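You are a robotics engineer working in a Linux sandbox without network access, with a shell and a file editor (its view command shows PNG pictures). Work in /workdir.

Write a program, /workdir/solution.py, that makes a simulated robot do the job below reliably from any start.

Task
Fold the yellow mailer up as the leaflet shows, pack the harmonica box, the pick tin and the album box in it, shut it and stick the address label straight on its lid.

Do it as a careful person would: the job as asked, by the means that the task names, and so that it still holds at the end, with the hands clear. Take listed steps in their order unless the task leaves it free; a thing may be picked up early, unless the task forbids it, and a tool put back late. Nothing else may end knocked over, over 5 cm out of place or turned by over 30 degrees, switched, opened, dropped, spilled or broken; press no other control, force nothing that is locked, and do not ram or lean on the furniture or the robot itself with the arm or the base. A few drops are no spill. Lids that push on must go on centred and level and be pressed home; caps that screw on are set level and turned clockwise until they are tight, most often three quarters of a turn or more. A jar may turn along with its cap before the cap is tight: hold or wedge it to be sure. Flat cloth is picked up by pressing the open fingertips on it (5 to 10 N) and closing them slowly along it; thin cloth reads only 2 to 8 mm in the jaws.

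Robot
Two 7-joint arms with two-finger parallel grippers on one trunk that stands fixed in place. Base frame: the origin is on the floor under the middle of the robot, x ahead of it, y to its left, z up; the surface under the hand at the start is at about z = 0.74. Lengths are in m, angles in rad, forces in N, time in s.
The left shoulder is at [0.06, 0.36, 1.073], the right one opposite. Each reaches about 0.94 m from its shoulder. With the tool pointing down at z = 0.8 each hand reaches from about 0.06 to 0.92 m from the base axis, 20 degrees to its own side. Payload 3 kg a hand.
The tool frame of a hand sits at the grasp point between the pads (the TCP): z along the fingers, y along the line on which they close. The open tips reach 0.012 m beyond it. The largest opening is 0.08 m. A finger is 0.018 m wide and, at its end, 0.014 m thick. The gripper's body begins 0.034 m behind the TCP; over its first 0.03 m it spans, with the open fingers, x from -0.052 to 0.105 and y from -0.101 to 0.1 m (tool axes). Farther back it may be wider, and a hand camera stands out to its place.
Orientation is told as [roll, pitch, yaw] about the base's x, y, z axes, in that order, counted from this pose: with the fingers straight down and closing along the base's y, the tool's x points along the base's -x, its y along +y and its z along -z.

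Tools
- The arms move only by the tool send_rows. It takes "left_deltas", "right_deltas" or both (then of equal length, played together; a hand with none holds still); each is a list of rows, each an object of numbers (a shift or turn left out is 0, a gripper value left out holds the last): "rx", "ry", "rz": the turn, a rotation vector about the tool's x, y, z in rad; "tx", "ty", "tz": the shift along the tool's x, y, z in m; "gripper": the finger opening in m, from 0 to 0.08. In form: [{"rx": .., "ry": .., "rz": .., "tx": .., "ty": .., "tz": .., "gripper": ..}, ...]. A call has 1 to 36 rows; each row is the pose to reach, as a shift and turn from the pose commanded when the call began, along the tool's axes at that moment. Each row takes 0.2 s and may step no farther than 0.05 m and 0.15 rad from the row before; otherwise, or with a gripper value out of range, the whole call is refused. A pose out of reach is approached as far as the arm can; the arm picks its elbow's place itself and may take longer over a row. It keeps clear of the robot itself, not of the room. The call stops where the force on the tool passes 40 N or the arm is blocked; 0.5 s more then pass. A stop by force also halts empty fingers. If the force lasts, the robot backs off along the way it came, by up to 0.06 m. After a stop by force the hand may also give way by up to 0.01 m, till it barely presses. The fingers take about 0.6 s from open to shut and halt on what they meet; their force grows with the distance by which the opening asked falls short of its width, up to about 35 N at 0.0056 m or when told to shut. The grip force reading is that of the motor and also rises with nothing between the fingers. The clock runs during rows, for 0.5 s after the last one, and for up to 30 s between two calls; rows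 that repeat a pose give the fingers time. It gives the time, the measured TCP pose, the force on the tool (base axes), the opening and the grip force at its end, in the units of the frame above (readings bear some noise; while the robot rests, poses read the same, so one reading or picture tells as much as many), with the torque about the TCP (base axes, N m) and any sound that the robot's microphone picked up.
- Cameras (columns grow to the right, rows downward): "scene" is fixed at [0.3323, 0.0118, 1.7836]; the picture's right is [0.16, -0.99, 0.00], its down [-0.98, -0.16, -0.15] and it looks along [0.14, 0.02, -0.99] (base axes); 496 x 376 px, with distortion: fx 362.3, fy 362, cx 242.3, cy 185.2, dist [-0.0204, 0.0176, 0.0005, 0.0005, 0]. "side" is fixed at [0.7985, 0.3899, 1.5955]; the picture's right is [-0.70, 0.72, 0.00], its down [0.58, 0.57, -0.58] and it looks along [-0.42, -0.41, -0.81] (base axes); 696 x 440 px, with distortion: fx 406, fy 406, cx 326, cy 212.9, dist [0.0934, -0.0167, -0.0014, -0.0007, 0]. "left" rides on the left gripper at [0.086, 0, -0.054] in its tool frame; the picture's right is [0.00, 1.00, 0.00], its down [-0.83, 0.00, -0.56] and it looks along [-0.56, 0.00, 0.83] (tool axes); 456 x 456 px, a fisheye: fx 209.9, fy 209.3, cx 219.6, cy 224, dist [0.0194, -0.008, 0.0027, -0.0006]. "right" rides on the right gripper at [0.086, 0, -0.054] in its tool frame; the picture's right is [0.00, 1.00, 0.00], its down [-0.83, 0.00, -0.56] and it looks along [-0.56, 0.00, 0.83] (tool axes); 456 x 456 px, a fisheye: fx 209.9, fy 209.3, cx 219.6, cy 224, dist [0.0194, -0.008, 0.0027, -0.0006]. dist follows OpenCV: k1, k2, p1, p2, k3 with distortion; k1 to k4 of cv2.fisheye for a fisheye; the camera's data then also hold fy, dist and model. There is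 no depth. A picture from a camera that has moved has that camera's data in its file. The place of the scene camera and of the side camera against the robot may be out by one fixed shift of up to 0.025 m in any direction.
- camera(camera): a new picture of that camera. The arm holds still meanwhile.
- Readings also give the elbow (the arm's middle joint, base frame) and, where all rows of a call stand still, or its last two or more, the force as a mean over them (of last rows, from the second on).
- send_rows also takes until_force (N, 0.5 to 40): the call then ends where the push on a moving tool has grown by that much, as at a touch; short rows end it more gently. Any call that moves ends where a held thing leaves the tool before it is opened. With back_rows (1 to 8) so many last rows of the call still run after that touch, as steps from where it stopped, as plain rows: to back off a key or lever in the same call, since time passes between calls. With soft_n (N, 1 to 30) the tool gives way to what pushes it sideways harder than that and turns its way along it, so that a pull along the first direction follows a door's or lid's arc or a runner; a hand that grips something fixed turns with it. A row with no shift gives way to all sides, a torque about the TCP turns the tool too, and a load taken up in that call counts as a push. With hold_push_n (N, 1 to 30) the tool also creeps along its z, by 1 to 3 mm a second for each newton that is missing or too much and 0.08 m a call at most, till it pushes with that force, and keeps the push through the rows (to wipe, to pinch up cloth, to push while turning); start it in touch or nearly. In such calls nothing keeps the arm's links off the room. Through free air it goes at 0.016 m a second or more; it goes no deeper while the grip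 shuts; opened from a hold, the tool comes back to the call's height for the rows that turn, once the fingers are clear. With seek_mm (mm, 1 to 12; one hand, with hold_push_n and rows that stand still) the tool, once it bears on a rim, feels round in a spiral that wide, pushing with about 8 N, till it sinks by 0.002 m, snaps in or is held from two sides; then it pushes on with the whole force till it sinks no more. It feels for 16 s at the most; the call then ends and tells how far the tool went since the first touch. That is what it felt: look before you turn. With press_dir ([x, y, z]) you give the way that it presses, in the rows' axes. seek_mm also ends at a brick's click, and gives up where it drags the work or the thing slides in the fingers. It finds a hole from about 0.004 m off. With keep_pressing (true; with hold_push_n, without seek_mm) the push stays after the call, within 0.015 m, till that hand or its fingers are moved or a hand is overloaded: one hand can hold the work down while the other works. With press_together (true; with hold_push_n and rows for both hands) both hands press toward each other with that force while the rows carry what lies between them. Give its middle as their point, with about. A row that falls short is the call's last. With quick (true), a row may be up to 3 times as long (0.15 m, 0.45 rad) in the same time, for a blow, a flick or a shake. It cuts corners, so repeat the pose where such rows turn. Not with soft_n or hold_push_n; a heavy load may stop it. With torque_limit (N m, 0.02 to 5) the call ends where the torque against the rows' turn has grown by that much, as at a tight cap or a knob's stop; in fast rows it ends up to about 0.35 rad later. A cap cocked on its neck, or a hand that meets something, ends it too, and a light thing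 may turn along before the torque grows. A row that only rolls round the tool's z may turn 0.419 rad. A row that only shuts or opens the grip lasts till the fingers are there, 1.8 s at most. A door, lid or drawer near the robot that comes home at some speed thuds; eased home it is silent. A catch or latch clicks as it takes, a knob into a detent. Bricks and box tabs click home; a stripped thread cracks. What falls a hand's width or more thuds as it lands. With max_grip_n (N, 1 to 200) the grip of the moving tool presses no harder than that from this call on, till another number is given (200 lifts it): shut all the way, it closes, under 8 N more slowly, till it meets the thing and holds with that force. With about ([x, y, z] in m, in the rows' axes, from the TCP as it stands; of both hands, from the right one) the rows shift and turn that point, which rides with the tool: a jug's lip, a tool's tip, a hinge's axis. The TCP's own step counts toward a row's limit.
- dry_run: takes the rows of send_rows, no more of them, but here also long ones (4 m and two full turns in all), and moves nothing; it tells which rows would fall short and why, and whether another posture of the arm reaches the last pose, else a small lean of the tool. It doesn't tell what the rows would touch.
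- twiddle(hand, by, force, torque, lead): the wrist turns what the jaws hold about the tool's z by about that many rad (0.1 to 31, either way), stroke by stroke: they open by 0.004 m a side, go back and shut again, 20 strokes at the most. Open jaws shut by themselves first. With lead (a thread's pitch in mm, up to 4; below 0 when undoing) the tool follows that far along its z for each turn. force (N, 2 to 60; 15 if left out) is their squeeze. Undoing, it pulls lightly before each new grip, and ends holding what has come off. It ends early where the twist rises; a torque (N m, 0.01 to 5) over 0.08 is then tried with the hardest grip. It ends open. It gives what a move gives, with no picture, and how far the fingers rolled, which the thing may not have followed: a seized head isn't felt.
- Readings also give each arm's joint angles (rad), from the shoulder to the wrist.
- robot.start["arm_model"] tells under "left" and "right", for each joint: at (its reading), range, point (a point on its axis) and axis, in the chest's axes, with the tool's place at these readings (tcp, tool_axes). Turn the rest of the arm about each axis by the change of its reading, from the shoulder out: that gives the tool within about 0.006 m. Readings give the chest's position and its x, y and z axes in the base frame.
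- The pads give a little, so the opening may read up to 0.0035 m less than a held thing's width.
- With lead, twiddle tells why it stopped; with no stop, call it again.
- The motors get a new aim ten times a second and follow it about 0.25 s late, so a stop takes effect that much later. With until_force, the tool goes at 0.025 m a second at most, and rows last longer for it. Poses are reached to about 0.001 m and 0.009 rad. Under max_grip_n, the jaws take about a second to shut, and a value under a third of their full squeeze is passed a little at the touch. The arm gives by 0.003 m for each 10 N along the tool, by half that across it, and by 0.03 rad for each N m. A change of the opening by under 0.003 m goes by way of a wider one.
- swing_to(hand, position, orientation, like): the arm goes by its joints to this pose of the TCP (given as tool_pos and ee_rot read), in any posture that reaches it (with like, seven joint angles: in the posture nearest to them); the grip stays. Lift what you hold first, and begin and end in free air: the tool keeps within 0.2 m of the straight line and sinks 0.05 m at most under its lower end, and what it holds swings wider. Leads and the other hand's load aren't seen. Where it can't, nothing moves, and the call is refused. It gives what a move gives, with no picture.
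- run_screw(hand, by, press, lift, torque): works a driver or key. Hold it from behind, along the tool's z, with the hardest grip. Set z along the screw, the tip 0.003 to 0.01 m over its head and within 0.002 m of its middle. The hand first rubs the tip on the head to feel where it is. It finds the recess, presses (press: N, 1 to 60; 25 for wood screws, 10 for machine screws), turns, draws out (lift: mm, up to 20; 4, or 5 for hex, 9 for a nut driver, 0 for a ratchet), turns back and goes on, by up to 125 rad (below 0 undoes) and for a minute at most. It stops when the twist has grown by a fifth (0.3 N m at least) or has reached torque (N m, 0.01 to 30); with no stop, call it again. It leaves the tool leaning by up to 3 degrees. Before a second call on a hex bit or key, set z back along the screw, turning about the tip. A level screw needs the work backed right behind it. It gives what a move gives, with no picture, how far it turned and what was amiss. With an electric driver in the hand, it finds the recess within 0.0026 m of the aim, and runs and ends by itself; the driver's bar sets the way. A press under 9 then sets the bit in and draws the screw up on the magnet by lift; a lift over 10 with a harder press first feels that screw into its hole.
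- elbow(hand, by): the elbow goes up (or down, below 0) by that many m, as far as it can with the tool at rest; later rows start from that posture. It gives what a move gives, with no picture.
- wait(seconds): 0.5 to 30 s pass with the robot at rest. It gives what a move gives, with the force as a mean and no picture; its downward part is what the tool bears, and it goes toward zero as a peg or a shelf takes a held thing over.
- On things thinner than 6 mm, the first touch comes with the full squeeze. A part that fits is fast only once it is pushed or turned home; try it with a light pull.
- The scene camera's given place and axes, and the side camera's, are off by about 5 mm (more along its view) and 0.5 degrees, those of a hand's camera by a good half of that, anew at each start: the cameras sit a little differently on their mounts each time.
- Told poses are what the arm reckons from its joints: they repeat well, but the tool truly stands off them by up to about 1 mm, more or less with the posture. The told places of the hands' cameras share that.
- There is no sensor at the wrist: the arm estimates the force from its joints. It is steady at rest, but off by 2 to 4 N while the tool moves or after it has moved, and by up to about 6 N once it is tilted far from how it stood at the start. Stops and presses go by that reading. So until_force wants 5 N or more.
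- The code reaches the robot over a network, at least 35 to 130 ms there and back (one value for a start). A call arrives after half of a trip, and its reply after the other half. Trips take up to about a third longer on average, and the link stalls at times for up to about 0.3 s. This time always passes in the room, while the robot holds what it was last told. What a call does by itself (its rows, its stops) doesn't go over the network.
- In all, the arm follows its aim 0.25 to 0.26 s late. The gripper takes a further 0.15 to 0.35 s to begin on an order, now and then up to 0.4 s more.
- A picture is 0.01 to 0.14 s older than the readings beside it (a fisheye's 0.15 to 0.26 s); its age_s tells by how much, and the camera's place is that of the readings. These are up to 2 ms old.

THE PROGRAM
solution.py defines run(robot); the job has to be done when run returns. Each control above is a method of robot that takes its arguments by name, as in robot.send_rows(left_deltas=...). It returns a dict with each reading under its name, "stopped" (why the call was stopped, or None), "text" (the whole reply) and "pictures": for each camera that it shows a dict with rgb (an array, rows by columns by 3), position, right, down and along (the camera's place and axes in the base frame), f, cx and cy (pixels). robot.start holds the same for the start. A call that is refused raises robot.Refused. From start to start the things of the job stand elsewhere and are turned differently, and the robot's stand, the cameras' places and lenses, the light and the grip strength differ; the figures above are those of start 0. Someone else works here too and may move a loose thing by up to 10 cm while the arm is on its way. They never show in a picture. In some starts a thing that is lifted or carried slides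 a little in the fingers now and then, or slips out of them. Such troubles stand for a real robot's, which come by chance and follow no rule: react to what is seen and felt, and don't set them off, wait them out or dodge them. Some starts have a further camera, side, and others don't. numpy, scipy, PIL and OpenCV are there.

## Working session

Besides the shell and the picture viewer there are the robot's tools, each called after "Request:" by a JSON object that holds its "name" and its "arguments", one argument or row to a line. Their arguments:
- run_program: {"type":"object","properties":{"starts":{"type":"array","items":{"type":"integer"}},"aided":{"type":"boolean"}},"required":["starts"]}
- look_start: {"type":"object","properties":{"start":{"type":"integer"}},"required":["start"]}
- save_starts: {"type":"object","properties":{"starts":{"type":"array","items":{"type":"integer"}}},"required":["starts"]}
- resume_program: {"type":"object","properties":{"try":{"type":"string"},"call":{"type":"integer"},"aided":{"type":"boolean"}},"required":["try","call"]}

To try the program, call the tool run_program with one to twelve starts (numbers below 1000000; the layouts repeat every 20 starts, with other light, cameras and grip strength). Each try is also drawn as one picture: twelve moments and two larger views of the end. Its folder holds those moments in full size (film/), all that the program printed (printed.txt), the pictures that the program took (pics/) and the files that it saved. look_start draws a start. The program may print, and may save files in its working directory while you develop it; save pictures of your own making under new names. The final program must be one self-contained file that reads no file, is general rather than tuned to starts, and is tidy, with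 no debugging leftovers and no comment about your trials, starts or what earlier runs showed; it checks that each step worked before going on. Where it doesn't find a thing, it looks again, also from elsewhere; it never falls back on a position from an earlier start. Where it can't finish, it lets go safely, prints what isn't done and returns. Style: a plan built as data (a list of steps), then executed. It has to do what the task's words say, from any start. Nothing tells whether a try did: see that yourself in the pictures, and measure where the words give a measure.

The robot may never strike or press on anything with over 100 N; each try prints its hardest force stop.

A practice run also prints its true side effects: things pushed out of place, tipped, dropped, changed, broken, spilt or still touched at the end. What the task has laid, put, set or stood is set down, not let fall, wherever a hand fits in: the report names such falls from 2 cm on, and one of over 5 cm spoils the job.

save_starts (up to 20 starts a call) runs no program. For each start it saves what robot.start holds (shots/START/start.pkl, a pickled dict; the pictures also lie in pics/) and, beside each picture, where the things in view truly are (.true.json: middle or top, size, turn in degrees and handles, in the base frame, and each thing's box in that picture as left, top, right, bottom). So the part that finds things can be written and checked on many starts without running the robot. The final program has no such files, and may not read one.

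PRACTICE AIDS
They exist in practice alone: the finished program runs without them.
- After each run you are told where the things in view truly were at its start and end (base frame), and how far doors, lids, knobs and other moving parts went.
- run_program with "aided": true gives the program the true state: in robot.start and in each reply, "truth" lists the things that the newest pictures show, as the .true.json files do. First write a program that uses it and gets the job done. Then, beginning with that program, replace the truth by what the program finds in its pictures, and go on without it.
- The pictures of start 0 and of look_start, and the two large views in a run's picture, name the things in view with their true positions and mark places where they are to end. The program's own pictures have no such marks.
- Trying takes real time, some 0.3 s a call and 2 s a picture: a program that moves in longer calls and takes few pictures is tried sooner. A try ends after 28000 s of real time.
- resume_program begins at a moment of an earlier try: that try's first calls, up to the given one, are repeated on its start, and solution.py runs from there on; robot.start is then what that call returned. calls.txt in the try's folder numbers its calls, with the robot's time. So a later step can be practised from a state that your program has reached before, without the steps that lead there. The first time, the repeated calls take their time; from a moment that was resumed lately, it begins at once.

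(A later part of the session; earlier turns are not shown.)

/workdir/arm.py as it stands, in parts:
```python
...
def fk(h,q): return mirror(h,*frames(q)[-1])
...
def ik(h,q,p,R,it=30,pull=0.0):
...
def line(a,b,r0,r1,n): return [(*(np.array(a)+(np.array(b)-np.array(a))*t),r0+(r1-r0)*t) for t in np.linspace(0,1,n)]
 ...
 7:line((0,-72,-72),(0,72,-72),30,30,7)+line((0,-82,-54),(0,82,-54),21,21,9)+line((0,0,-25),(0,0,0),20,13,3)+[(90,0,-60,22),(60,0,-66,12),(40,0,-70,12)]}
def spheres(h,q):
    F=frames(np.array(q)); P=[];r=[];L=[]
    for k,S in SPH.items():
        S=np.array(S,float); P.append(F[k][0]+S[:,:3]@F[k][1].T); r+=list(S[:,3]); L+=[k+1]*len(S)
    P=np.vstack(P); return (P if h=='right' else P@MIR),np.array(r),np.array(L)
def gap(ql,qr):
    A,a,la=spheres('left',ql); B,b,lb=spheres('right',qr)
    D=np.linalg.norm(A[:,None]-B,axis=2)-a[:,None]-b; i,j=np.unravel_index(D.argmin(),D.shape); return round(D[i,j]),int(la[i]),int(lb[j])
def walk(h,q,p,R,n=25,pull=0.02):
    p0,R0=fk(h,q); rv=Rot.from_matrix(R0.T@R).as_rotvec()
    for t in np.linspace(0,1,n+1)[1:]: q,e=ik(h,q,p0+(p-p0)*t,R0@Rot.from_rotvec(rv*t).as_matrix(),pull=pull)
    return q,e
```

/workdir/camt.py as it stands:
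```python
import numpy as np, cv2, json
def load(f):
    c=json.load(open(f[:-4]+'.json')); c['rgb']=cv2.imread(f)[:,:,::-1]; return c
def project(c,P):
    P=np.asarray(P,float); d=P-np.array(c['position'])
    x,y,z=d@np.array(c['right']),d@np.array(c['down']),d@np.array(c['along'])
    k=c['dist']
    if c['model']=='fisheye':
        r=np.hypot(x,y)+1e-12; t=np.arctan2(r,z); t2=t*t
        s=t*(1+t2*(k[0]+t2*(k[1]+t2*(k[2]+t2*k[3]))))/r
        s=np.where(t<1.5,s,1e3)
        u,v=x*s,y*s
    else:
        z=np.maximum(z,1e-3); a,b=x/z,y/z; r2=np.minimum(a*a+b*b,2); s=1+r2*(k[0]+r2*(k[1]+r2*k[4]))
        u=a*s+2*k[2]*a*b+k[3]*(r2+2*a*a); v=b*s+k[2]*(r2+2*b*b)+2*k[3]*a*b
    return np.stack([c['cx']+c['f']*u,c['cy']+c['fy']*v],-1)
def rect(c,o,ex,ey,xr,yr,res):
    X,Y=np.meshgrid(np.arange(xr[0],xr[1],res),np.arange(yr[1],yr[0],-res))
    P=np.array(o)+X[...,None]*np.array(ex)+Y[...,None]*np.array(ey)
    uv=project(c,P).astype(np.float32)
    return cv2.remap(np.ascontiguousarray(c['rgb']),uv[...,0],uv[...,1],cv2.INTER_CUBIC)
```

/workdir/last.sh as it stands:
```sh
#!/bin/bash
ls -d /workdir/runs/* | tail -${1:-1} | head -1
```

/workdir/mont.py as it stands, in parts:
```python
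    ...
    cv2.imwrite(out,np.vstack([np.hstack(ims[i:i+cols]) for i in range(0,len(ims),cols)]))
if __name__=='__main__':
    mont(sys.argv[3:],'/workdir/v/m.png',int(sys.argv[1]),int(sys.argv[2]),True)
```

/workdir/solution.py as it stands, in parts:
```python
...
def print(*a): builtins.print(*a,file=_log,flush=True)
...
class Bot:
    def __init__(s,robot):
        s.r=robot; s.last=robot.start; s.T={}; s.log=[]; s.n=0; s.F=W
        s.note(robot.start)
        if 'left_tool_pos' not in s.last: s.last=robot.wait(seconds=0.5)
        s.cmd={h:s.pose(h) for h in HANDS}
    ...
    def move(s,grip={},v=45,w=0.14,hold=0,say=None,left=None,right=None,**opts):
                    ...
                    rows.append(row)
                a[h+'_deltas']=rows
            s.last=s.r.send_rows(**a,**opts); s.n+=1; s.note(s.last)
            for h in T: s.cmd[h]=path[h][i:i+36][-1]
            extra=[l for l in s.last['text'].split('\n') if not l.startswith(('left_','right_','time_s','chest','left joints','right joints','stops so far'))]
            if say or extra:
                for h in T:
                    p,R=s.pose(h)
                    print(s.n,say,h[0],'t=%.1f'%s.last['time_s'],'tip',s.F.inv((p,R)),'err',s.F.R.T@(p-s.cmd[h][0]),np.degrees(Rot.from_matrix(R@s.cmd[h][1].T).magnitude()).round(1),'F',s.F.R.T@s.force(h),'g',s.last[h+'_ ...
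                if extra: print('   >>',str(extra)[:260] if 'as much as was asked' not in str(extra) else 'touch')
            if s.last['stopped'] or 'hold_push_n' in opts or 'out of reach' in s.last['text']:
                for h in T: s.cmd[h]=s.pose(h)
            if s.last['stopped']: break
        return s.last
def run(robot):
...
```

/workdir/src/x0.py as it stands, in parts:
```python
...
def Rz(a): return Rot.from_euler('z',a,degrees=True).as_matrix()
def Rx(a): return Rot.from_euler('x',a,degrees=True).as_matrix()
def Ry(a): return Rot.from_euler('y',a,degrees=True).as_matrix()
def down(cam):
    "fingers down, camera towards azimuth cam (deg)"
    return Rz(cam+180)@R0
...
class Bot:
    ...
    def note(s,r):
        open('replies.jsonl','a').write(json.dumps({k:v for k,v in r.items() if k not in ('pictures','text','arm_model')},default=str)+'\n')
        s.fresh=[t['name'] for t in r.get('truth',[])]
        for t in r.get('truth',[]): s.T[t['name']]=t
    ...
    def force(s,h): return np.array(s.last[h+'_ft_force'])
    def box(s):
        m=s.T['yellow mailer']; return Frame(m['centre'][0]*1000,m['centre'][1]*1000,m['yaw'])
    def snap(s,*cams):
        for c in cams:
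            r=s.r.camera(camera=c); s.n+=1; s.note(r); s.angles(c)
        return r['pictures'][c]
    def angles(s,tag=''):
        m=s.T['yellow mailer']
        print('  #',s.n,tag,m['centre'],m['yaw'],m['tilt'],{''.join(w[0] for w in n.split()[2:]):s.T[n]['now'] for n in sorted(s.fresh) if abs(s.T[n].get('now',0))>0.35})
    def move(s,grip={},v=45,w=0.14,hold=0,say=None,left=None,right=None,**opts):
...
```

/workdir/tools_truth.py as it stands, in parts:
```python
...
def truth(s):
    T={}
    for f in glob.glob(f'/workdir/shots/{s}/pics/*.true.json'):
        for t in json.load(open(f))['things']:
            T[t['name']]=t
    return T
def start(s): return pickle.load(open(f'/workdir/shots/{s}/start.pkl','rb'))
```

```bash
cd /workdir; cat >> camt.py <<'E'
def grid(im,xr,yr,res,gain=1.3,st=0.02):
    im=np.clip(im*gain,0,255).astype(np.uint8)
    for x in np.arange(-0.3,0.35,st):
        u=int(round((x-xr[0])/res))
        for y in np.arange(-0.3,0.35,st):
            v=int(round((yr[1]-y)/res)); cv2.drawMarker(im,(u,v),(255,0,255),0,4)
        cv2.putText(im,'%d'%round(x*1000),(u-12,12),0,0.35,(0,255,255))
    for y in np.arange(-0.3,0.35,st):
        v=int(round((yr[1]-y)/res)); cv2.putText(im,'%d'%round(y*1000),(2,v+4),0,0.35,(0,255,255))
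    return im
E
python3 -c "
from camt import *
xr=(-.13,.13);yr=(-.03,.17);res=0.0004
ims=[grid(rect(load(f'runs/009_start9/pics/{k}_left.png'),(0.45,-0.09,1.012),(1,0,0),(0,0,1),xr,yr,res),xr,yr,res) for k in ('002','007','010')]
cv2.imwrite('v/m.png',np.hstack(ims)[:,:,::-1])
"
```

```text
(no output)
```

View /workdir/v/m.png

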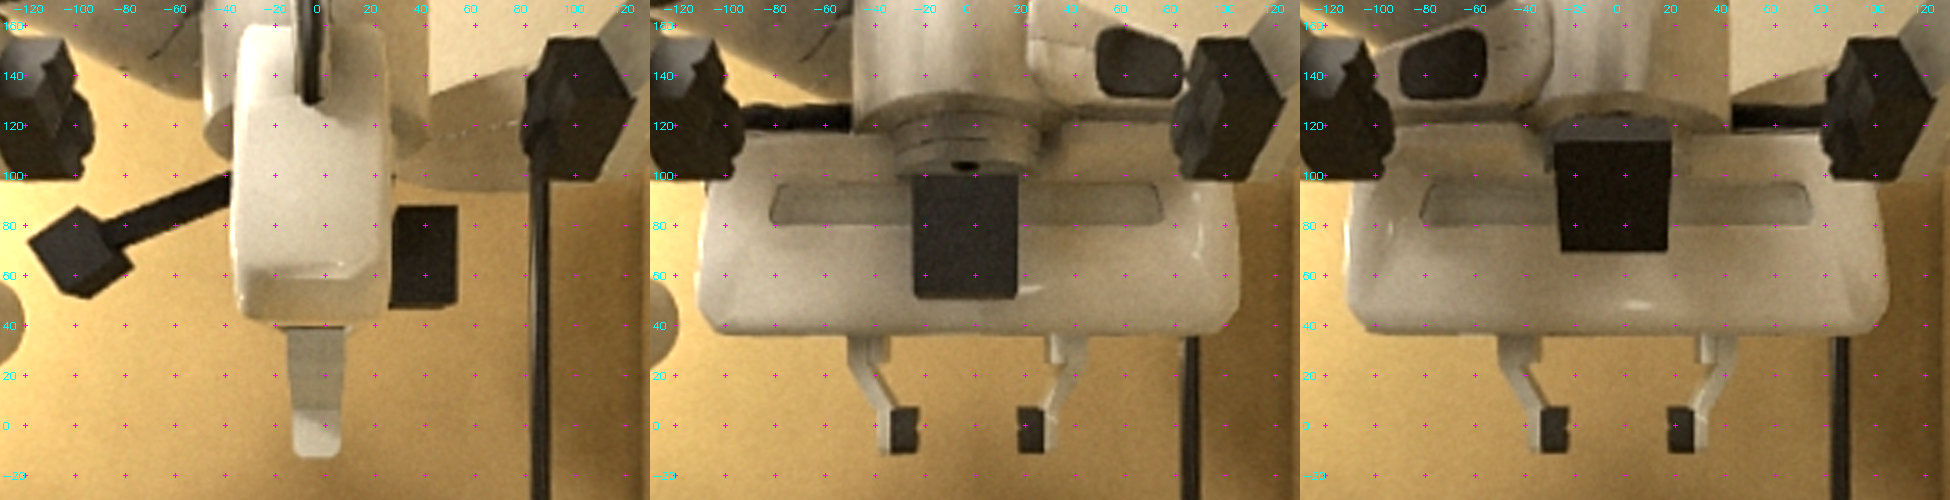

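```bash
cd /workdir
python3 - <<'E'
s=open('/workdir/arm.py').read()
i=s.index(' 7:line'); j=s.index('def spheres')
s=s[:i]+" 7:line((0,-80,-84),(0,80,-84),24,24,9)+line((0,-82,-54),(0,82,-54),22,22,9)+line((0,0,-25),(0,0,0),24,14,3)+[(97,0,-70,23),(65,0,-82,9),(45,0,-88,9),(-38,0,-56,19),(-38,0,-74,19),(0,0,-100,33)]}\n"+s[j:]
open('/workdir/arm.py','w').write(s)
E
cat > kin.py <<'E'
"kinematics-only fake robot: python3 kin.py START [file]"
import sys,os,json,numpy as np, importlib.util
sys.path.insert(0,'/workdir')
from arm import *; import tools_truth as tt
R0=np.diag([-1.,1,-1])
class Kin:
    class Refused(Exception): pass
    def __init__(s,n):
        s.start=tt.start(n); s.truth=list(tt.truth(n).values())
        for t in tt.truth(0).values():
            if t['name'] not in [u['name'] for u in s.truth]: s.truth.append(t)
        s.start['truth']=s.truth; s.n=0; s.t=0
        s.q={h:np.array(s.start[h+'_joint angles']) for h in ('left','right')}; s.g={'left':.08,'right':.08}
        s.cmd={h:(np.array(s.start[h+'_tool_pos'])*1000,R0) for h in s.q}
    def reply(s):
        d=dict(s.start,text='time_s',time_s=s.t)
        for h in s.q:
            d[h+'_tool_pos']=list(s.cmd[h][0]/1000); d[h+'_ee_rot']=list(Rot.from_matrix(s.cmd[h][1]@R0).as_euler('xyz')); d[h+'_joint angles']=list(s.q[h]); d[h+'_gripper_width']=s.g[h]
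        return d
    def send_rows(s,left_deltas=None,right_deltas=None,**k):
        s.n+=1; D={h:r for h,r in (('left',left_deltas),('right',right_deltas)) if r}; c0=dict(s.cmd); G=(999,); E=0
        for i in range(len(list(D.values())[0])):
            for h,r in D.items():
                r=r[i]; p,R=c0[h]; s.cmd[h]=(p+R@[r.get(a,0)*1000 for a in ('tx','ty','tz')],R@Rot.from_rotvec([r.get(a,0) for a in ('rx','ry','rz')]).as_matrix())
                s.q[h],e=ik(h,s.q[h],*s.cmd[h],pull=0.02); E=max(E,e); s.g[h]=r.get('gripper',s.g[h])
            G=min(G,gap(s.q['left'],s.q['right'])+(i,)); s.t+=.2
        if G[0]<25 or E>1: print('call',s.n,'gap,linkL,linkR,row',G,'ikerr %.1f'%E,s.q['left'].round(2),s.q['right'].round(2))
        return s.reply()
    def camera(s,camera): s.n+=1; return s.reply()
    def wait(s,seconds): s.n+=1; return s.reply()
if __name__=='__main__':
    os.makedirs('/tmp/w',exist_ok=True); os.chdir('/tmp/w')
    sp=importlib.util.spec_from_file_location('sol','/workdir/solution.py'); m=importlib.util.module_from_spec(sp); sp.loader.exec_module(m); m.run(Kin(int(sys.argv[1])))
E
python3 - <<'E'
import sys; sys.path.insert(0,'/workdir')
from arm import *; import json
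np.set_printoptions(precision=2,suppress=True,linewidth=200)
Rs=[json.loads(l) for l in open('/workdir/runs/009_start9/replies.jsonl')]; Rs=[r for r in Rs if 'time_s' in r][:10]
for h in ('left','right'):
  q=Rs[0][h+'_joint angles']; q2=q
  for r in Rs[1:]:
    qt=np.array(r[h+'_joint angles']); q,e=walk(h,q,*fk(h,qt),pull=0); q2,e=walk(h,q2,*fk(h,qt),pull=0.1); print(h[0],qt,q,q2,gap(r['left_joint angles'],r['right_joint angles']))
E
MUJOCO_GL=osmesa python3 -c "import mujoco; mujoco.GLContext(10,10)" 2>&1 | tail -1; MUJOCO_GL=egl python3 -c "import mujoco; mujoco.GLContext(10,10)" 2>&1 | tail -1
```

```text
l [ 0.8  -0.26 -0.28  2.49  1.26  0.79 -1.97] [ 0.8  -0.26 -0.28  2.49  1.26  0.79 -1.97] [ 0.52 -0.25 -0.01  2.49  1.31  0.85 -1.99] (11, 8, 8)
l [ 0.8  -0.26 -0.28  2.49  1.26  0.79 -1.97] [ 0.8  -0.26 -0.28  2.49  1.26  0.79 -1.97] [ 0.35 -0.25  0.14  2.49  1.34  0.89 -2.  ] (56, 8, 8)
l [ 0.8  -0.26 -0.28  2.49  1.26  0.79 -1.97] [ 0.8  -0.26 -0.28  2.49  1.26  0.79 -1.97] [ 0.34 -0.25  0.15  2.49  1.34  0.89 -2.  ] (56, 8, 8)
l [ 0.8  -0.26 -0.28  2.49  1.26  0.79 -1.97] [ 0.8  -0.26 -0.28  2.49  1.26  0.79 -1.97] [ 0.34 -0.25  0.15  2.49  1.34  0.89 -2.  ] (-7, 8, 8)
l [ 0.55 -0.04 -0.19  2.31 -0.01  0.88 -1.33] [ 0.56 -0.04 -0.21  2.31 -0.01  0.88 -1.33] [ 0.17 -0.04  0.19  2.31  0.01  0.88 -1.34] (167, 5, 6)
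l [ 0.54  0.18 -0.1   2.33  0.79  0.79 -1.38] [ 0.57  0.19 -0.13  2.33  0.79  0.79 -1.38] [ 0.18  0.19  0.27  2.34  0.71  0.74 -1.33] (153, 8, 8)
l [ 0.52  0.52 -0.04  2.24  1.03  0.62 -1.66] [ 0.52  0.52 -0.05  2.24  1.04  0.63 -1.66] [ 0.11  0.54  0.36  2.28  0.77  0.48 -1.5 ] (18, 8, 8)
l [ 0.51  0.53 -0.04  2.24  1.05  0.61 -1.68] [ 0.51  0.53 -0.04  2.24  1.05  0.61 -1.69] [ 0.06  0.56  0.4   2.28  0.74  0.44 -1.5 ] (-4, 8, 8)
l [ 0.49  0.55 -0.02  2.23  1.08  0.59 -1.74] [ 0.5   0.55 -0.03  2.23  1.08  0.59 -1.74] [ 0.03  0.59  0.42  2.27  0.74  0.41 -1.54] (-6, 8, 8)
r [ 0.38 -0.15  0.22  2.4   0.04  0.89  0.57] [ 0.38 -0.15  0.22  2.4   0.04  0.89  0.57] [ 0.31 -0.15  0.29  2.4   0.06  0.89  0.56] (11, 8, 8)
r [ 0.48 -0.14  0.12  2.4   0.03  0.89 -0.99] [ 0.49 -0.14  0.11  2.4   0.02  0.88 -0.98] [ 0.35 -0.15  0.26  2.4   0.05  0.89 -1.01] (56, 8, 8)
r [ 0.48 -0.14  0.12  2.4   0.03  0.89 -0.99] [ 0.49 -0.14  0.11  2.4   0.02  0.88 -0.98] [ 0.31 -0.15  0.29  2.4   0.06  0.89 -1.01] (56, 8, 8)
r [-0.09 -0.18  0.68  2.4   0.15  0.9   2.06] [-0.12 -0.19  0.72  2.39  0.16  0.9   2.05] [-0.19 -0.2   0.78  2.39  0.18  0.9   2.03] (-7, 8, 8)
r [ 0.35 -0.41  0.53  2.8   0.3   0.73  0.74] [ 0.33 -0.42  0.56  2.79  0.33  0.74  0.73] [ 0.53 -0.38  0.34  2.8   0.18  0.71  0.83] (167, 5, 6)
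r [ 0.62 -0.38  0.23  2.8   0.14  0.71 -0.71] [ 0.59 -0.38  0.27  2.8   0.16  0.71 -0.72] [ 0.61 -0.38  0.25  2.8   0.14  0.71 -0.72] (153, 8, 8)
r [ 0.72  0.3   0.31  2.33 -0.18  0.52 -1.85] [ 0.7   0.31  0.33  2.33 -0.19  0.52 -1.84] [ 0.56  0.32  0.46  2.33 -0.28  0.53 -1.78] (18, 8, 8)
r [ 0.85  0.45  0.15  2.33 -0.38  0.33 -1.66] [ 0.83  0.45  0.17  2.33 -0.4   0.33 -1.64] [ 0.74  0.47  0.26  2.32 -0.51  0.35 -1.57] (-4, 8, 8)
r [ 0.9   0.51  0.1   2.32 -0.43  0.26 -1.61] [ 0.88  0.51  0.11  2.32 -0.45  0.26 -1.59] [ 0.78  0.52  0.2   2.31 -0.58  0.29 -1.5 ] (-6, 8, 8)
AttributeError: 'NoneType' object has no attribute 'glGetError'
AttributeError: 'NoneType' object has no attribute 'eglQueryString'
```

```bash
cd /workdir; sed -i 's/pull=0.02/pull=0.0/' kin.py arm.py
cat src/x0.py > solution.py; cat >> solution.py <<'E'
def run(robot):
    b=Bot(robot); B=b.F=b.box(); b.angles()
    L=down(90)
    H=Ry(-10)@Rx(-20)@down(100)
    b.move(left=B((0,25,150),H),right=B((200,-145,200),down(0)),grip={'left':0,'right':0})
    b.move(left=B((0,25,18),H),right=B((22,-150,100),L))
    b.move(right=B((22,-142,6),L))
    b.move(right=B((22,-142,0.3),L),left=B((0,25,0),H),v=1,say='press')
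    b.move(right=B((22,-128,0.3),L),v=1,say='in')
    def rep(): print('     L',B.R.T@b.force('left'), b.T['yellow mailer']['centre'],b.T['yellow mailer']['tilt'],b.T['yellow mailer front wall']['now'])
    b.snap('right')
    for a in list(range(2,26,2))+[30,35,40,45]:
        t=np.radians(a); adv=8.5+min(a,30)*0.3
        b.move(right=B((22,-56.5+adv-71*np.cos(t),.3+71*np.sin(t)),Rx(np.clip((a-16)*1.5,0,40))@L,at=(9,0,12)),say='a%d'%a,v=2); rep()
    B=b.F=b.box()
    L2=Rx(60)@L
    for y in (-95,-75,-55,-35,-15):
        b.move(right=B((25,y,45),L2,at=(9,0,12)),say='push',v=10,hold=2); rep()
        b.move(right=B((25,-140,45),L2,at=(9,0,12)),say='back',v=20,hold=2); rep()
        b.note(robot.wait(seconds=5)); rep()
        b.move(right=[B((25,-140,20),L2,at=(9,0,12)),B((25,-105,20),L2,at=(9,0,12))],v=20)
    b.snap('side','right')
E
python3 kin.py 9
```

```text
call 3 gap,linkL,linkR,row (22, 8, 8, 2) ikerr 0.0 [ 0.3  0.6  0.2  2.1  0.3  0.8 -2.9] [ 0.8  0.6  0.2  2.3 -0.3  0.3 -1.8]
call 4 gap,linkL,linkR,row (22, 8, 8, 0) ikerr 0.0 [ 0.3  0.6  0.2  2.1  0.3  0.7 -2.9] [ 0.8  0.6  0.2  2.3 -0.3  0.3 -1.8]
call 5 gap,linkL,linkR,row (10, 8, 8, 14) ikerr 0.0 [ 0.3  0.6  0.2  2.1  0.3  0.7 -2.9] [ 0.8  0.6  0.2  2.2 -0.3  0.3 -1.8]
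call 7 gap,linkL,linkR,row (10, 8, 8, 0) ikerr 0.0 [ 0.3  0.6  0.2  2.1  0.3  0.7 -2.9] [ 0.8  0.6  0.2  2.2 -0.3  0.3 -1.8]
call 8 gap,linkL,linkR,row (9, 8, 8, 1) ikerr 0.0 [ 0.3  0.6  0.2  2.1  0.3  0.7 -2.9] [ 0.8  0.6  0.2  2.2 -0.3  0.3 -1.8]
call 9 gap,linkL,linkR,row (9, 8, 8, 0) ikerr 0.0 [ 0.3  0.6  0.2  2.1  0.3  0.7 -2.9] [ 0.8  0.6  0.2  2.2 -0.3  0.4 -1.8]
call 10 gap,linkL,linkR,row (9, 8, 8, 0) ikerr 0.0 [ 0.3  0.6  0.2  2.1  0.3  0.7 -2.9] [ 0.8  0.6  0.2  2.2 -0.3  0.4 -1.8]
call 11 gap,linkL,linkR,row (9, 8, 8, 0) ikerr 0.0 [ 0.3  0.6  0.2  2.1  0.3  0.7 -2.9] [ 0.8  0.6  0.2  2.2 -0.3  0.4 -1.8]
call 12 gap,linkL,linkR,row (9, 8, 8, 0) ikerr 0.0 [ 0.3  0.6  0.2  2.1  0.3  0.7 -2.9] [ 0.8  0.5  0.2  2.2 -0.3  0.4 -1.8]
call 13 gap,linkL,linkR,row (10, 8, 8, 0) ikerr 0.0 [ 0.3  0.6  0.2  2.1  0.3  0.7 -2.9] [ 0.8  0.5  0.2  2.2 -0.3  0.4 -1.8]
call 14 gap,linkL,linkR,row (10, 8, 8, 0) ikerr 0.0 [ 0.3  0.6  0.2  2.1  0.3  0.7 -2.9] [ 0.8  0.5  0.2  2.2 -0.3  0.4 -1.8]
call 15 gap,linkL,linkR,row (13, 8, 8, 0) ikerr 0.0 [ 0.3  0.6  0.2  2.1  0.3  0.7 -2.9] [ 0.8  0.5  0.1  2.3 -0.3  0.4 -1.8]
call 16 gap,linkL,linkR,row (19, 8, 8, 0) ikerr 0.0 [ 0.3  0.6  0.2  2.1  0.3  0.7 -2.9] [ 0.9  0.5  0.1  2.3 -0.4  0.3 -1.7]
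call 17 gap,linkL,linkR,row (24, 8, 8, 0) ikerr 0.0 [ 0.3  0.6  0.2  2.1  0.3  0.7 -2.9] [ 1.   0.5  0.   2.3 -0.5  0.3 -1.6]
```

Request:
{"name": "run_program", "arguments": {
  "starts": [9],
  "aided": true
}}

```text
start 9: the program ran to its end; ended at 90 s after 44 calls; force stops 5, the hardest at 40 N; side effects: order box is still touched; picture: runs/010_start9/film.png
truly, at the start (base frame, m): yellow mailer middle [0.471, 0.091, 0.742], turned -97.0 degrees; harmonica box middle [0.318, -0.183, 0.75], turned 88.0 degrees; yellow mailer inside top [0.475, 0.09, 0.743], turned -97.0 degrees; pick tin middle [0.459, -0.188, 0.748], turned -125.0 degrees; album box middle [0.38, -0.203, 0.748], turned -91.0 degrees; address label middle [0.638, 0.314, 0.815], turned -70.0 degrees; yellow mailer left wall top middle [0.492, 0.252, 0.742], turned to -0.0 degrees (shut 90.0, open 0.0); yellow mailer left inner wall middle [0.496, 0.29, 0.742], turned to -0.0 degrees (shut 90.0, open 0.0); yellow mailer left outer wall middle [0.487, 0.214, 0.742], turned to 0.0 degrees (shut 90.0, open 0.0); yellow mailer right inner wall middle [0.446, -0.109, 0.742], turned to -0.0 degrees (shut 90.0, open 0.0); yellow mailer left back ear middle [0.575, 0.189, 0.742], turned to -0.0 degrees (shut 90.0, open 0.0); yellow mailer right back ear middle [0.548, -0.03, 0.742], turned to -0.0 degrees (shut 90.0, open 0.0); label feeder middle [0.674, 0.327, 0.777], turned -70.0 degrees; yellow mailer right lid wing middle [0.639, -0.035, 0.742], turned to -0.0 degrees (shut 90.0, open 0.0); yellow mailer right wall top middle [0.451, -0.071, 0.742], turned to -0.0 degrees (shut 90.0, open 0.0); yellow mailer left front ear middle [0.395, 0.211, 0.742], turned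 to -0.0 degrees (shut 90.0, open 0.0)
truly, at the end (base frame, m): yellow mailer middle [0.481, 0.09, 0.741], turned -96.0 degrees; harmonica box middle [0.318, -0.183, 0.75], turned 88.0 degrees; yellow mailer inside top [0.485, 0.089, 0.743], turned -96.0 degrees; pick tin middle [0.459, -0.188, 0.748], turned -125.0 degrees; album box middle [0.38, -0.203, 0.748], turned -91.0 degrees; address label middle [0.638, 0.314, 0.815], turned -70.0 degrees; yellow mailer front wall middle [0.389, 0.099, 0.742], turned to 0.0 degrees (shut 90.0, open 0.0); yellow mailer back wall middle [0.572, 0.08, 0.742], turned to 0.0 degrees (shut 90.0, open 0.0); yellow mailer right front ear middle [0.379, -0.01, 0.742], turned to 0.0 degrees (shut 90.0, open 0.0); yellow mailer left outer wall middle [0.494, 0.213, 0.742], turned to 0.0 degrees (shut 90.0, open 0.0); yellow mailer left back ear middle [0.582, 0.19, 0.742], turned to 0.0 degrees (shut 90.0, open 0.0); yellow mailer right outer wall middle [0.468, -0.034, 0.742], turned to 0.0 degrees (shut 90.0, open 0.0); yellow mailer right back ear middle [0.559, -0.029, 0.742], turned to 0.0 degrees (shut 90.0, open 0.0); yellow mailer left front ear middle [0.402, 0.209, 0.742], turned to 0.0 degrees (shut 90.0, open 0.0); yellow mailer lid middle [0.662, 0.07, 0.742], turned to -0.0 degrees (shut 90.0, open 0.0); yellow mailer left wall top middle [0.498, 0.252, 0.742], turned to -0.0 degrees (shut 90.0, open 0.0)
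truly, parts that move: yellow mailer left wall top turns from 90 (shut) to 0 (open) degrees: -0 at the start, -0 to -0 on the way, -0 at the end; yellow mailer left inner wall turns from 90 (shut) to 0 (open) degrees: -0 at the start, -0 to -0 on the way, -0 at the end; yellow mailer left outer wall turns from 90 (shut) to 0 (open) degrees: 0 at the start, 0 to 0.1 on the way, 0 at the end; yellow mailer right inner wall turns from 90 (shut) to 0 (open) degrees: -0 at the start, -0 to -0 on the way, -0 at the end; yellow mailer left back ear turns from 90 (shut) to 0 (open) degrees: -0 at the start, -0 to -0 on the way, 0 at the end; yellow mailer right back ear turns from 90 (shut) to 0 (open) degrees: -0 at the start, -0 to -0 on the way, 0 at the end; yellow mailer right lid wing turns from 90 (shut) to 0 (open) degrees: -0 at the start, -0 to -0 on the way, -0 at the end; yellow mailer right wall top turns from 90 (shut) to 0 (open) degrees: -0 at the start, -0 to -0 on the way, -0 at the end
```

```bash
cd /workdir; cat $(./last.sh)/log.txt | paste -sd' ' | sed 's/ \([0-9]* [a-zA-Z0-9]* [rl] t=\)/\n\1/g' | sed 's/t=[0-9.]* //; s/g 0.0 //; s/  */ /g'
```

```text
 # 0 [0.471, 0.091, 0.742] -97.0 0 {}
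4 press l tip [ 0.1 25.4 6.4] err [0.1 0.4 6.4] 0.1 F [-2.7 -7. 15.6] g 0.0
4 press r tip [ 21.9 -141.8 0.4] err [-0.1 0.2 0.1] 0.3 F [ 0.2 0.3 -1. ] g 0.0
5 in r tip [ 21.8 -132.4 0. ] err [-0.2 -4.3 -0.3] 0.2 F [ 1.3 -10.6 2.6] # 6 right [0.475, 0.09, 0.741] -97.0 0 {}
7 a2 r tip [ 22.7 -130.9 1.2] err [ 0.7 -3.5 -1.6] 0.3 F [ 0.4 -9.2 -0.9] L [ 0. 2.1 10.8] [0.476, 0.09, 0.741] 0 0.8
8 a4 r tip [ 22.8 -130.1 3.4] err [ 0.8 -3.5 -1.9] 0.3 F [ 0.2 -9.3 -2. ] L [-0. 3.6 10.7] [0.477, 0.09, 0.741] 0 2.6
9 a6 r tip [ 22.8 -129.8 6.2] err [ 0.8 -3.9 -1.5] 0.3 F [ 0.8 -9.8 -2.8] L [-0.3 4.2 11.1] [0.477, 0.09, 0.741] 0 5.0
10 a8 r tip [ 23.1 -128.8 8.8] err [ 1.1 -3.8 -1.4] 0.3 F [ 0.8 -9.9 -2.7] L [-0.2 4.8 10.7] [0.478, 0.09, 0.741] 0 6.9
11 a10 r tip [ 22.7 -127.7 11.1] err [ 0.7 -3.8 -1.5] 0.3 F [ 1.1 -10.9 -2.9] L [-0.3 5.8 10.4] [0.478, 0.09, 0.741] 0 8.5
12 a12 r tip [ 22.5 -127.3 13.2] err [ 0.6 -4.3 -1.9] 0.3 F [ 0.9 -9.9 -3.2] L [-0.2 5.9 9.9] [0.479, 0.09, 0.741] 0 10.3
13 a14 r tip [ 22.3 -126.6 16.2] err [ 0.3 -4.8 -1.3] 0.4 F [ 1.8 -10.6 -2.9] L [ 0.2 6.1 10. ] [0.479, 0.09, 0.741] 0 12.2
14 a16 r tip [ 22.4 -125.4 17.9] err [ 0.4 -4.8 -2. ] 0.4 F [ 1.7 -11. -2.6] L [0. 7.3 9.6] [0.48, 0.09, 0.741] 0 13.1
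15 a18 r tip [ 21.9 -118.5 21.8] err [-0. 0.6 0. ] 0.4 F [-0.5 -0.8 -2.2] L [-0.8 4. 10.1] [0.48, 0.09, 0.741] 0 0.0
16 a20 r tip [ 21.8 -117.4 23.3] err [-0.2 0.3 -0.4] 0.1 F [-0.1 -0.1 -0.7] L [-2.1 2.9 11.2] [0.48, 0.09, 0.741] 0 0.0
17 a22 r tip [ 22.6 -115.1 25.2] err [ 0.6 1. -0.2] 0.2 F [-0.4 -0.1 -0.8] L [-1. 3.3 10.1] [0.48, 0.09, 0.741] 0 0.0
18 a24 r tip [ 21.9 -114.4 27.7] err [-0.1 0.1 0.4] 0.3 F [-0.7 0.3 -1.7] L [-1.6 2.7 11.1] [0.48, 0.09, 0.741] 0 0.0
19 a30 r tip [ 22.6 -108.1 32.9] err [0.7 0.8 0.3] 0.3 F [-0.2 0.5 -2. ] L [-1.2 2.9 10.4] [0.48, 0.09, 0.741] 0 0.0
20 a35 r tip [ 21.5 -104.4 36.2] err [-0.5 0.7 -0.6] 0.1 F [ 0. -0.9 -2. ] L [-1.1 2.6 10.8] [0.48, 0.09, 0.741] 0 0.0
21 a40 r tip [ 21.9 -100. 40.2] err [-0.1 0.7 -0.5] 0.2 F [-0.1 0.1 -1.8] L [-1.3 2.2 11.1] [0.48, 0.09, 0.741] 0 0.0
22 a45 r tip [ 22.2 -95.9 44.1] err [ 0.2 0.2 -0.6] 0.3 F [-0.3 -0.6 -2.2] L [-1. 2.2 11.5] [0.48, 0.09, 0.741] 0 0.0
23 push r tip [ 25.4 -99.2 37.1] err [ 0.4 0.3 -0.1] 0.3 F [ 0.5 -0.7 -2.3] L [-1.4 2.2 11.8] [0.48, 0.09, 0.741] 0 0.0
24 back r tip [ 25.3 -143.6 37. ] err [ 0.2 0.9 -0.2] 0.3 F [ 1.5 1.9 -1.6] L [-1.3 2. 11.1] [0.48, 0.09, 0.741] 0 0.0 L [-1.3 2. 11.1] [0.48, 0.09, 0.741] 0 0.0
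25 None r tip [ 25. -143.9 16.2] err [ -0. -34.3 4. ] 0.5 F [-0.2 0.5 -2. ] g 0.0126 >> ['stopped in row 4 (right hand): the force on the tool passed its limit at 40 N (the readings are from after the stop); the commanded pose is now the measured one']
26 push r tip [ 24.9 -79.5 37.5] err [-0.1 0. 0.3] 0.2 F [ 0.8 -0.4 -2.4] L [-1.4 0.8 1.3] [0.48, 0.09, 0.741] 0 0.0
27 back r tip [ 25.2 -144.1 37. ] err [ 0.2 0.4 -0.2] 0.2 F [ 0.3 0.3 -2.7] L [-0. 0.3 1.5] [0.48, 0.09, 0.741] 0 0.0 L [-0. 0.3 1.5] [0.48, 0.09, 0.741] 0 0.0
28 None r tip [ 24.9 -143.2 16.3] err [ -0.1 -33.7 4.1] 0.1 F [ 1.5 -0.1 -2. ] >> ['stopped in row 4 (right hand): the force on the tool passed its limit at 40 N (the readings are from after the stop); the commanded pose is now the measured one']
29 push r tip [ 25. -60. 37.4] err [-0. -0.5 0.2] 0.1 F [ 0.4 -0.4 -2.9] L [-1. -0.8 0.2] [0.48, 0.09, 0.741] 0 0.0
30 back r tip [ 25.6 -145.3 37.5] err [ 0.6 -0.8 0.3] 0.1 F [-0.5 1.4 -1.4] L [-0.5 -0.1 -0.1] [0.48, 0.09, 0.741] 0 0.0 L [-0.5 -0.1 -0.1] [0.48, 0.09, 0.741] 0 0.0
31 None r tip [ 24.6 -145.3 16.2] err [ -0.4 -35.8 4. ] 0.1 F [ 1.7 -0.1 -0.9] >> ['stopped in row 3 (right hand): the force on the tool passed its limit at 40 N (the readings are from after the stop); the commanded pose is now the measured one']
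32 push r tip [ 25.5 -39.9 37.9] err [ 0.5 -0.4 0.7] 0.2 F [ 0.5 -0.4 -2.8] L [-1.5 -0.2 -0.8] [0.48, 0.09, 0.741] 0 0.0
33 back r tip [ 25.8 -144.4 37.5] err [0.8 0. 0.3] 0.2 F [ 0.7 0.8 -2. ] L [-0.2 0.4 -2. ] [0.48, 0.09, 0.741] 0 0.0 L [-0.2 0.4 -2. ] [0.48, 0.09, 0.741] 0 0.0
34 None r tip [ 25. -144.7 16.4] err [ 0. -35.1 4.2] 0.1 F [ 1.8 -2. -0.5] >> ['stopped in row 4 (right hand): the force on the tool passed its limit at 40 N (the readings are from after the stop); the commanded pose is now the measured one']
35 push r tip [ 25.5 -19.4 37.7] err [0.6 0.1 0.5] 0.2 F [ 1. -0.3 -2.2] L [-0.2 -1.1 0.3] [0.48, 0.09, 0.741] 0 0.0
36 back r tip [ 25.1 -144.1 37.4] err [0.1 0.4 0.2] 0.2 F [ 0.5 1.7 -3.4] L [-1.5 -1.4 -1. ] [0.48, 0.09, 0.741] 0 0.0 L [-1.5 -1.4 -1. ] [0.48, 0.09, 0.741] 0 0.0
37 None r tip [ 23.9 -141.5 15. ] err [ -1.1 -31.9 3. ] 1.0 F [ 1.1 0.3 -0.7] >> ['stopped in row 4 (right hand): the force on the tool passed its limit at 40 N (the readings are from after the stop); the commanded pose is now the measured one'] # 38 side [0.481, 0.09, 0.741] -96.0 0 {} # 39 right [0.481, 0.09, 0.741] -96.0 0 {}
```

```bash
cd /workdir
cat src/x0.py > solution.py; cat >> solution.py <<'E'
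def run(robot):
    b=Bot(robot); B=b.F=b.box(); b.angles()
    L=down(90)
    H=Rx(-25)@down(90)
    def K(psi,phi,al): return Rz(psi)@Rx(al)@Ry(phi)@L
    f1=(8.5,-25,12); f2=(8.5,25,12)
    b.move(left=B((0,30,150),H),right=B((200,-145,200),down(0)),grip={'left':70,'right':40})
    b.move(left=B((0,30,18),H),right=B((0,-150,100),L))
    b.move(right=B((-25,-133,6),K(-5,0,0),f1))
    b.move(right=B((-25,-133,0.2),K(-5,0,0),f1),left=B((0,30,0),H),v=2,say='press')
    def rep(): print('     L',B.R.T@b.force('left'), b.T['yellow mailer']['centre'],b.T['yellow mailer']['yaw'],b.T['yellow mailer']['tilt'],b.T['yellow mailer front wall']['now'])
    b.snap('right')
    b.move(right=[B((-25,-121,0.2),K(-5,0,0),f1),B((-25,-118.5,9.5),K(-5,9,0),f1)],v=2,say='f1'); rep()
    b.move(right=B((25,-116,1.7),K(3,9,0),f2),v=2,w=0.05,say='f2'); rep()
    for y,z,al in ((-114,8,10),(-111,14,25),(-106,20,40),(-100,26,45),(-95,32,45),(-90,38,45)):
        b.move(right=B((25,y,z),K(3,9,al),f2),v=3,say='up'); rep()
    B=b.F=b.box()
    L2=Rx(50)@L
    for y in (-85,-70,-55,-40,-25):
        b.move(right=B((0,y,45),L2,at=(9,0,12)),say='push',v=10,hold=2); rep()
        b.move(right=B((0,-140,45),L2,at=(9,0,12)),say='back',v=20,hold=2); rep()
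        b.note(robot.wait(seconds=5)); rep()
        b.move(right=[B((0,-140,20),L2,at=(9,0,12)),B((0,-105,20),L2,at=(9,0,12))],v=20)
    b.snap('side','right')
E
cat > lg.sh <<'E'
#!/bin/bash
cat $(/workdir/last.sh $1)/log.txt | paste -sd' ' | sed 's/ \([0-9]* [a-zA-Z0-9_]* [rl] t=\)/\n\1/g' | sed 's/t=[0-9.]* //; s/g 0.0[0-9]* //; s/  */ /g'; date
E
chmod +x lg.sh; python3 kin.py 9
```

```text
call 1 gap,linkL,linkR,row (-22, 5, 7, 21) ikerr 162.6 [ 1.6  1.7 -1.8  1.9  1.5  2.2  2.1] [ 0.6 -0.4  0.2  2.8  0.1  0.7 -0.7]
call 2 gap,linkL,linkR,row (-83, 5, 7, 3) ikerr 192.5 [ 1.7  1.7 -1.5  1.9  1.6  2.   2.1] [ 0.7  0.3  0.3  2.3 -0.2  0.6 -1.8]
call 3 gap,linkL,linkR,row (-60, 4, 5, 2) ikerr 0.0 [ 1.7  1.7 -1.5  1.9  1.6  2.   2.1] [ 0.8  0.6  0.2  2.2 -0.3  0.4 -1.7]
call 4 gap,linkL,linkR,row (-76, 4, 5, 4) ikerr 213.0 [ 1.7  1.7 -1.5  1.9  1.6  1.9  2.1] [ 0.8  0.6  0.2  2.2 -0.3  0.4 -1.7]
call 6 gap,linkL,linkR,row (-58, 5, 5, 8) ikerr 0.0 [ 1.7  1.7 -1.5  1.9  1.6  1.9  2.1] [ 0.8  0.6  0.2  2.3 -0.3  0.1 -1.7]
call 7 gap,linkL,linkR,row (-62, 5, 5, 2) ikerr 0.0 [ 1.7  1.7 -1.5  1.9  1.6  1.9  2.1] [ 0.7  0.6  0.3  2.3 -0.4  0.2 -1.8]
call 8 gap,linkL,linkR,row (-69, 4, 5, 0) ikerr 0.0 [ 1.7  1.7 -1.5  1.9  1.6  1.9  2.1] [ 1.1  0.6 -0.1  2.3 -0.5  0.1 -1.6]
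call 9 gap,linkL,linkR,row (-62, 4, 5, 0) ikerr 0.0 [ 1.7  1.7 -1.5  1.9  1.6  1.9  2.1] [ 1.7  0.7 -0.7  2.3 -0.6 -0.1 -1.3]
call 10 gap,linkL,linkR,row (-63, 4, 5, 1) ikerr 0.0 [ 1.7  1.7 -1.5  1.9  1.6  1.9  2.1] [ 2.1  1.  -1.   2.4 -0.5 -0.1 -1.1]
call 11 gap,linkL,linkR,row (-62, 4, 5, 0) ikerr 0.0 [ 1.7  1.7 -1.5  1.9  1.6  1.9  2.1] [ 2.2  1.1 -1.   2.4 -0.5 -0.1 -1.1]
call 12 gap,linkL,linkR,row (-57, 4, 5, 2) ikerr 0.0 [ 1.7  1.7 -1.5  1.9  1.6  1.9  2.1] [ 2.2  1.1 -1.   2.4 -0.5 -0.1 -1.1]
call 13 gap,linkL,linkR,row (-59, 4, 5, 2) ikerr 0.0 [ 1.7  1.7 -1.5  1.9  1.6  1.9  2.1] [ 2.2  1.  -1.1  2.4 -0.5 -0.1 -1.1]
call 14 gap,linkL,linkR,row (-66, 4, 5, 1) ikerr 0.0 [ 1.7  1.7 -1.5  1.9  1.6  1.9  2.1] [ 2.1  1.  -1.   2.2 -0.5  0.2 -1.1]
call 15 gap,linkL,linkR,row (-53, 4, 5, 0) ikerr 0.0 [ 1.7  1.7 -1.5  1.9  1.6  1.9  2.1] [ 2.3  1.  -1.   2.3 -0.4  0.3 -1.1]
call 17 gap,linkL,linkR,row (-49, 4, 5, 3) ikerr 0.0 [ 1.7  1.7 -1.5  1.9  1.6  1.9  2.1] [ 2.2  1.  -0.9  2.2 -0.4  0.2 -1.1]
call 18 gap,linkL,linkR,row (-75, 4, 5, 4) ikerr 0.0 [ 1.7  1.7 -1.5  1.9  1.6  1.9  2.1] [ 2.1  1.  -1.   2.2 -0.5  0.2 -1.1]
call 19 gap,linkL,linkR,row (-64, 4, 5, 0) ikerr 0.0 [ 1.7  1.7 -1.5  1.9  1.6  1.9  2.1] [ 2.3  1.  -1.   2.3 -0.4  0.3 -1.1]
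call 21 gap,linkL,linkR,row (-49, 4, 5, 3) ikerr 0.0 [ 1.7  1.7 -1.5  1.9  1.6  1.9  2.1] [ 2.2  1.  -0.9  2.2 -0.4  0.2 -1.1]
call 22 gap,linkL,linkR,row (-80, 4, 5, 5) ikerr 0.0 [ 1.7  1.7 -1.5  1.9  1.6  1.9  2.1] [ 2.1  1.  -1.   2.2 -0.5  0.2 -1.1]
call 23 gap,linkL,linkR,row (-74, 4, 5, 0) ikerr 0.0 [ 1.7  1.7 -1.5  1.9  1.6  1.9  2.1] [ 2.3  1.  -1.   2.3 -0.4  0.3 -1.1]
call 25 gap,linkL,linkR,row (-49, 4, 5, 3) ikerr 0.0 [ 1.7  1.7 -1.5  1.9  1.6  1.9  2.1] [ 2.2  1.  -0.9  2.2 -0.4  0.2 -1.1]
call 26 gap,linkL,linkR,row (-87, 4, 5, 6) ikerr 0.0 [ 1.7  1.7 -1.5  1.9  1.6  1.9  2.1] [ 2.   1.  -1.   2.2 -0.5  0.2 -1.1]
call 27 gap,linkL,linkR,row (-79, 4, 5, 0) ikerr 0.0 [ 1.7  1.7 -1.5  1.9  1.6  1.9  2.1] [ 2.3  1.  -1.   2.3 -0.4  0.3 -1.1]
call 29 gap,linkL,linkR,row (-48, 4, 5, 3) ikerr 0.0 [ 1.7  1.7 -1.5  1.9  1.6  1.9  2.1] [ 2.2  1.  -0.9  2.2 -0.4  0.2 -1.1]
call 30 gap,linkL,linkR,row (-91, 4, 5, 7) ikerr 0.0 [ 1.7  1.7 -1.5  1.9  1.6  1.9  2.1] [ 2.   1.  -1.   2.2 -0.5  0.1 -1.2]
call 31 gap,linkL,linkR,row (-85, 4, 5, 0) ikerr 0.0 [ 1.7  1.7 -1.5  1.9  1.6  1.9  2.1] [ 2.3  1.  -1.   2.3 -0.4  0.3 -1.1]
call 33 gap,linkL,linkR,row (-48, 4, 5, 3) ikerr 0.0 [ 1.7  1.7 -1.5  1.9  1.6  1.9  2.1] [ 2.2  1.  -0.9  2.2 -0.4  0.2 -1.1]
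```

```bash
cd /workdir
sed -i 's/right=B((200,-145,200),down(0))/right=B((0,-200,200),down(100))/' solution.py; python3 kin.py 14 | cut -c1-150 | head
```

```text
call 6 gap,linkL,linkR,row (18, 8, 8, 5) ikerr 0.0 [ 0.1  0.7  0.5  2.2  0.6 -0.1 -1.4] [ 0.3  0.7  0.1  1.8 -0.1  0.7  1.8]
call 7 gap,linkL,linkR,row (12, 8, 8, 2) ikerr 0.0 [ 0.1  0.7  0.5  2.2  0.6 -0.1 -1.4] [ 0.3  0.7  0.1  1.8 -0.1  0.7  1.7]
call 8 gap,linkL,linkR,row (21, 8, 8, 0) ikerr 0.0 [ 0.1  0.7  0.5  2.2  0.6 -0.1 -1.4] [0.2 0.8 0.2 1.8 0.  0.7 1.5]
```

Request:
{"name": "run_program", "arguments": {
  "starts": [14],
  "aided": true
}}

```text
start 14: the program ran to its end; ended at 75 s after 35 calls; force stops 1, the hardest at 40 N; side effects: order box is still touched; picture: runs/011_start14/film.png
truly, at the start (base frame, m): yellow mailer middle [0.559, 0.024, 0.742], turned 20.0 degrees; harmonica box middle [0.431, -0.228, 0.75], turned -3.0 degrees; yellow mailer inside top [0.558, 0.028, 0.743], turned 20.0 degrees; pick tin middle [0.763, -0.146, 0.748], turned -1.0 degrees; album box middle [0.612, -0.251, 0.748], turned 49.0 degrees; address label middle [0.699, 0.291, 0.815], turned -79.0 degrees; yellow mailer right lid wing middle [0.596, 0.23, 0.742], turned to -0.0 degrees (shut 90.0, open 0.0); label feeder middle [0.738, 0.298, 0.777], turned -79.0 degrees; yellow mailer right back ear middle [0.633, 0.146, 0.742], turned to -0.0 degrees (shut 90.0, open 0.0); yellow mailer lid middle [0.498, 0.196, 0.742], turned to -0.0 degrees (shut 90.0, open 0.0); yellow mailer tuck flap middle [0.469, 0.277, 0.741], turned to 0.0 degrees (shut 90.0, open 0.0); yellow mailer back wall middle [0.528, 0.111, 0.742], turned to -0.0 degrees (shut 90.0, open 0.0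); yellow mailer right outer wall middle [0.676, 0.065, 0.742], turned to 0.0 degrees (shut 90.0, open 0.0); yellow mailer right wall top middle [0.712, 0.078, 0.742], turned to -0.0 degrees (shut 90.0, open 0.0); yellow mailer left lid wing middle [0.401, 0.161, 0.742], turned to -0.0 degrees (shut 90.0, open 0.0); yellow mailer right inner wall middle [0.749, 0.091, 0.742], turned to -0.0 degrees (shut 90.0, open 0.0)
truly, at the end (base frame, m): yellow mailer middle [0.557, 0.036, 0.741], turned 20.0 degrees; harmonica box middle [0.431, -0.228, 0.75], turned -3.0 degrees; yellow mailer inside top [0.555, 0.04, 0.743], turned 20.0 degrees; pick tin middle [0.763, -0.146, 0.748], turned -1.0 degrees; album box middle [0.612, -0.251, 0.748], turned 49.0 degrees; address label middle [0.699, 0.291, 0.815], turned -79.0 degrees; yellow mailer front wall middle [0.588, -0.05, 0.742], turned to 0.3 degrees (shut 90.0, open 0.0); yellow mailer back wall middle [0.525, 0.123, 0.741], turned to 0.0 degrees (shut 90.0, open 0.0); yellow mailer left front ear middle [0.484, -0.087, 0.742], turned to -0.0 degrees (shut 90.0, open 0.0); yellow mailer right front ear middle [0.691, -0.012, 0.742], turned to -0.0 degrees (shut 90.0, open 0.0); yellow mailer left outer wall middle [0.44, -0.006, 0.742], turned to 0.0 degrees (shut 90.0, open 0.0); yellow mailer left back ear middle [0.422, 0.084, 0.742], turned to 0.0 degrees (shut 90.0, open 0.0); yellow mailer right outer wall middle [0.673, 0.078, 0.742], turned to 0.0 degrees (shut 90.0, open 0.0); yellow mailer right back ear middle [0.629, 0.159, 0.742], turned to 0.0 degrees (shut 90.0, open 0.0); yellow mailer lid middle [0.494, 0.207, 0.741], turned to -0.0 degrees (shut 90.0, open 0.0); yellow mailer left wall top middle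 [0.404, -0.02, 0.742], turned to -0.0 degrees (shut 90.0, open 0.0)
truly, parts that move: yellow mailer right lid wing turns from 90 (shut) to 0 (open) degrees: -0 at the start, -0 to -0 on the way, -0 at the end; yellow mailer right back ear turns from 90 (shut) to 0 (open) degrees: -0 at the start, -0 to -0 on the way, 0 at the end; yellow mailer lid turns from 90 (shut) to 0 (open) degrees: -0 at the start, -0 to -0 on the way, -0 at the end; yellow mailer tuck flap turns from 90 (shut) to 0 (open) degrees: 0 at the start, 0 to 0 on the way, 0 at the end; yellow mailer back wall turns from 90 (shut) to 0 (open) degrees: -0 at the start, -0 to -0 on the way, 0 at the end; yellow mailer right outer wall turns from 90 (shut) to 0 (open) degrees: 0 at the start, 0 to 0 on the way, 0 at the end; yellow mailer right wall top turns from 90 (shut) to 0 (open) degrees: -0 at the start, -0 to -0 on the way, -0 at the end; yellow mailer left lid wing turns from 90 (shut) to 0 (open) degrees: -0 at the start, -0 to -0 on the way, -0 at the end
```

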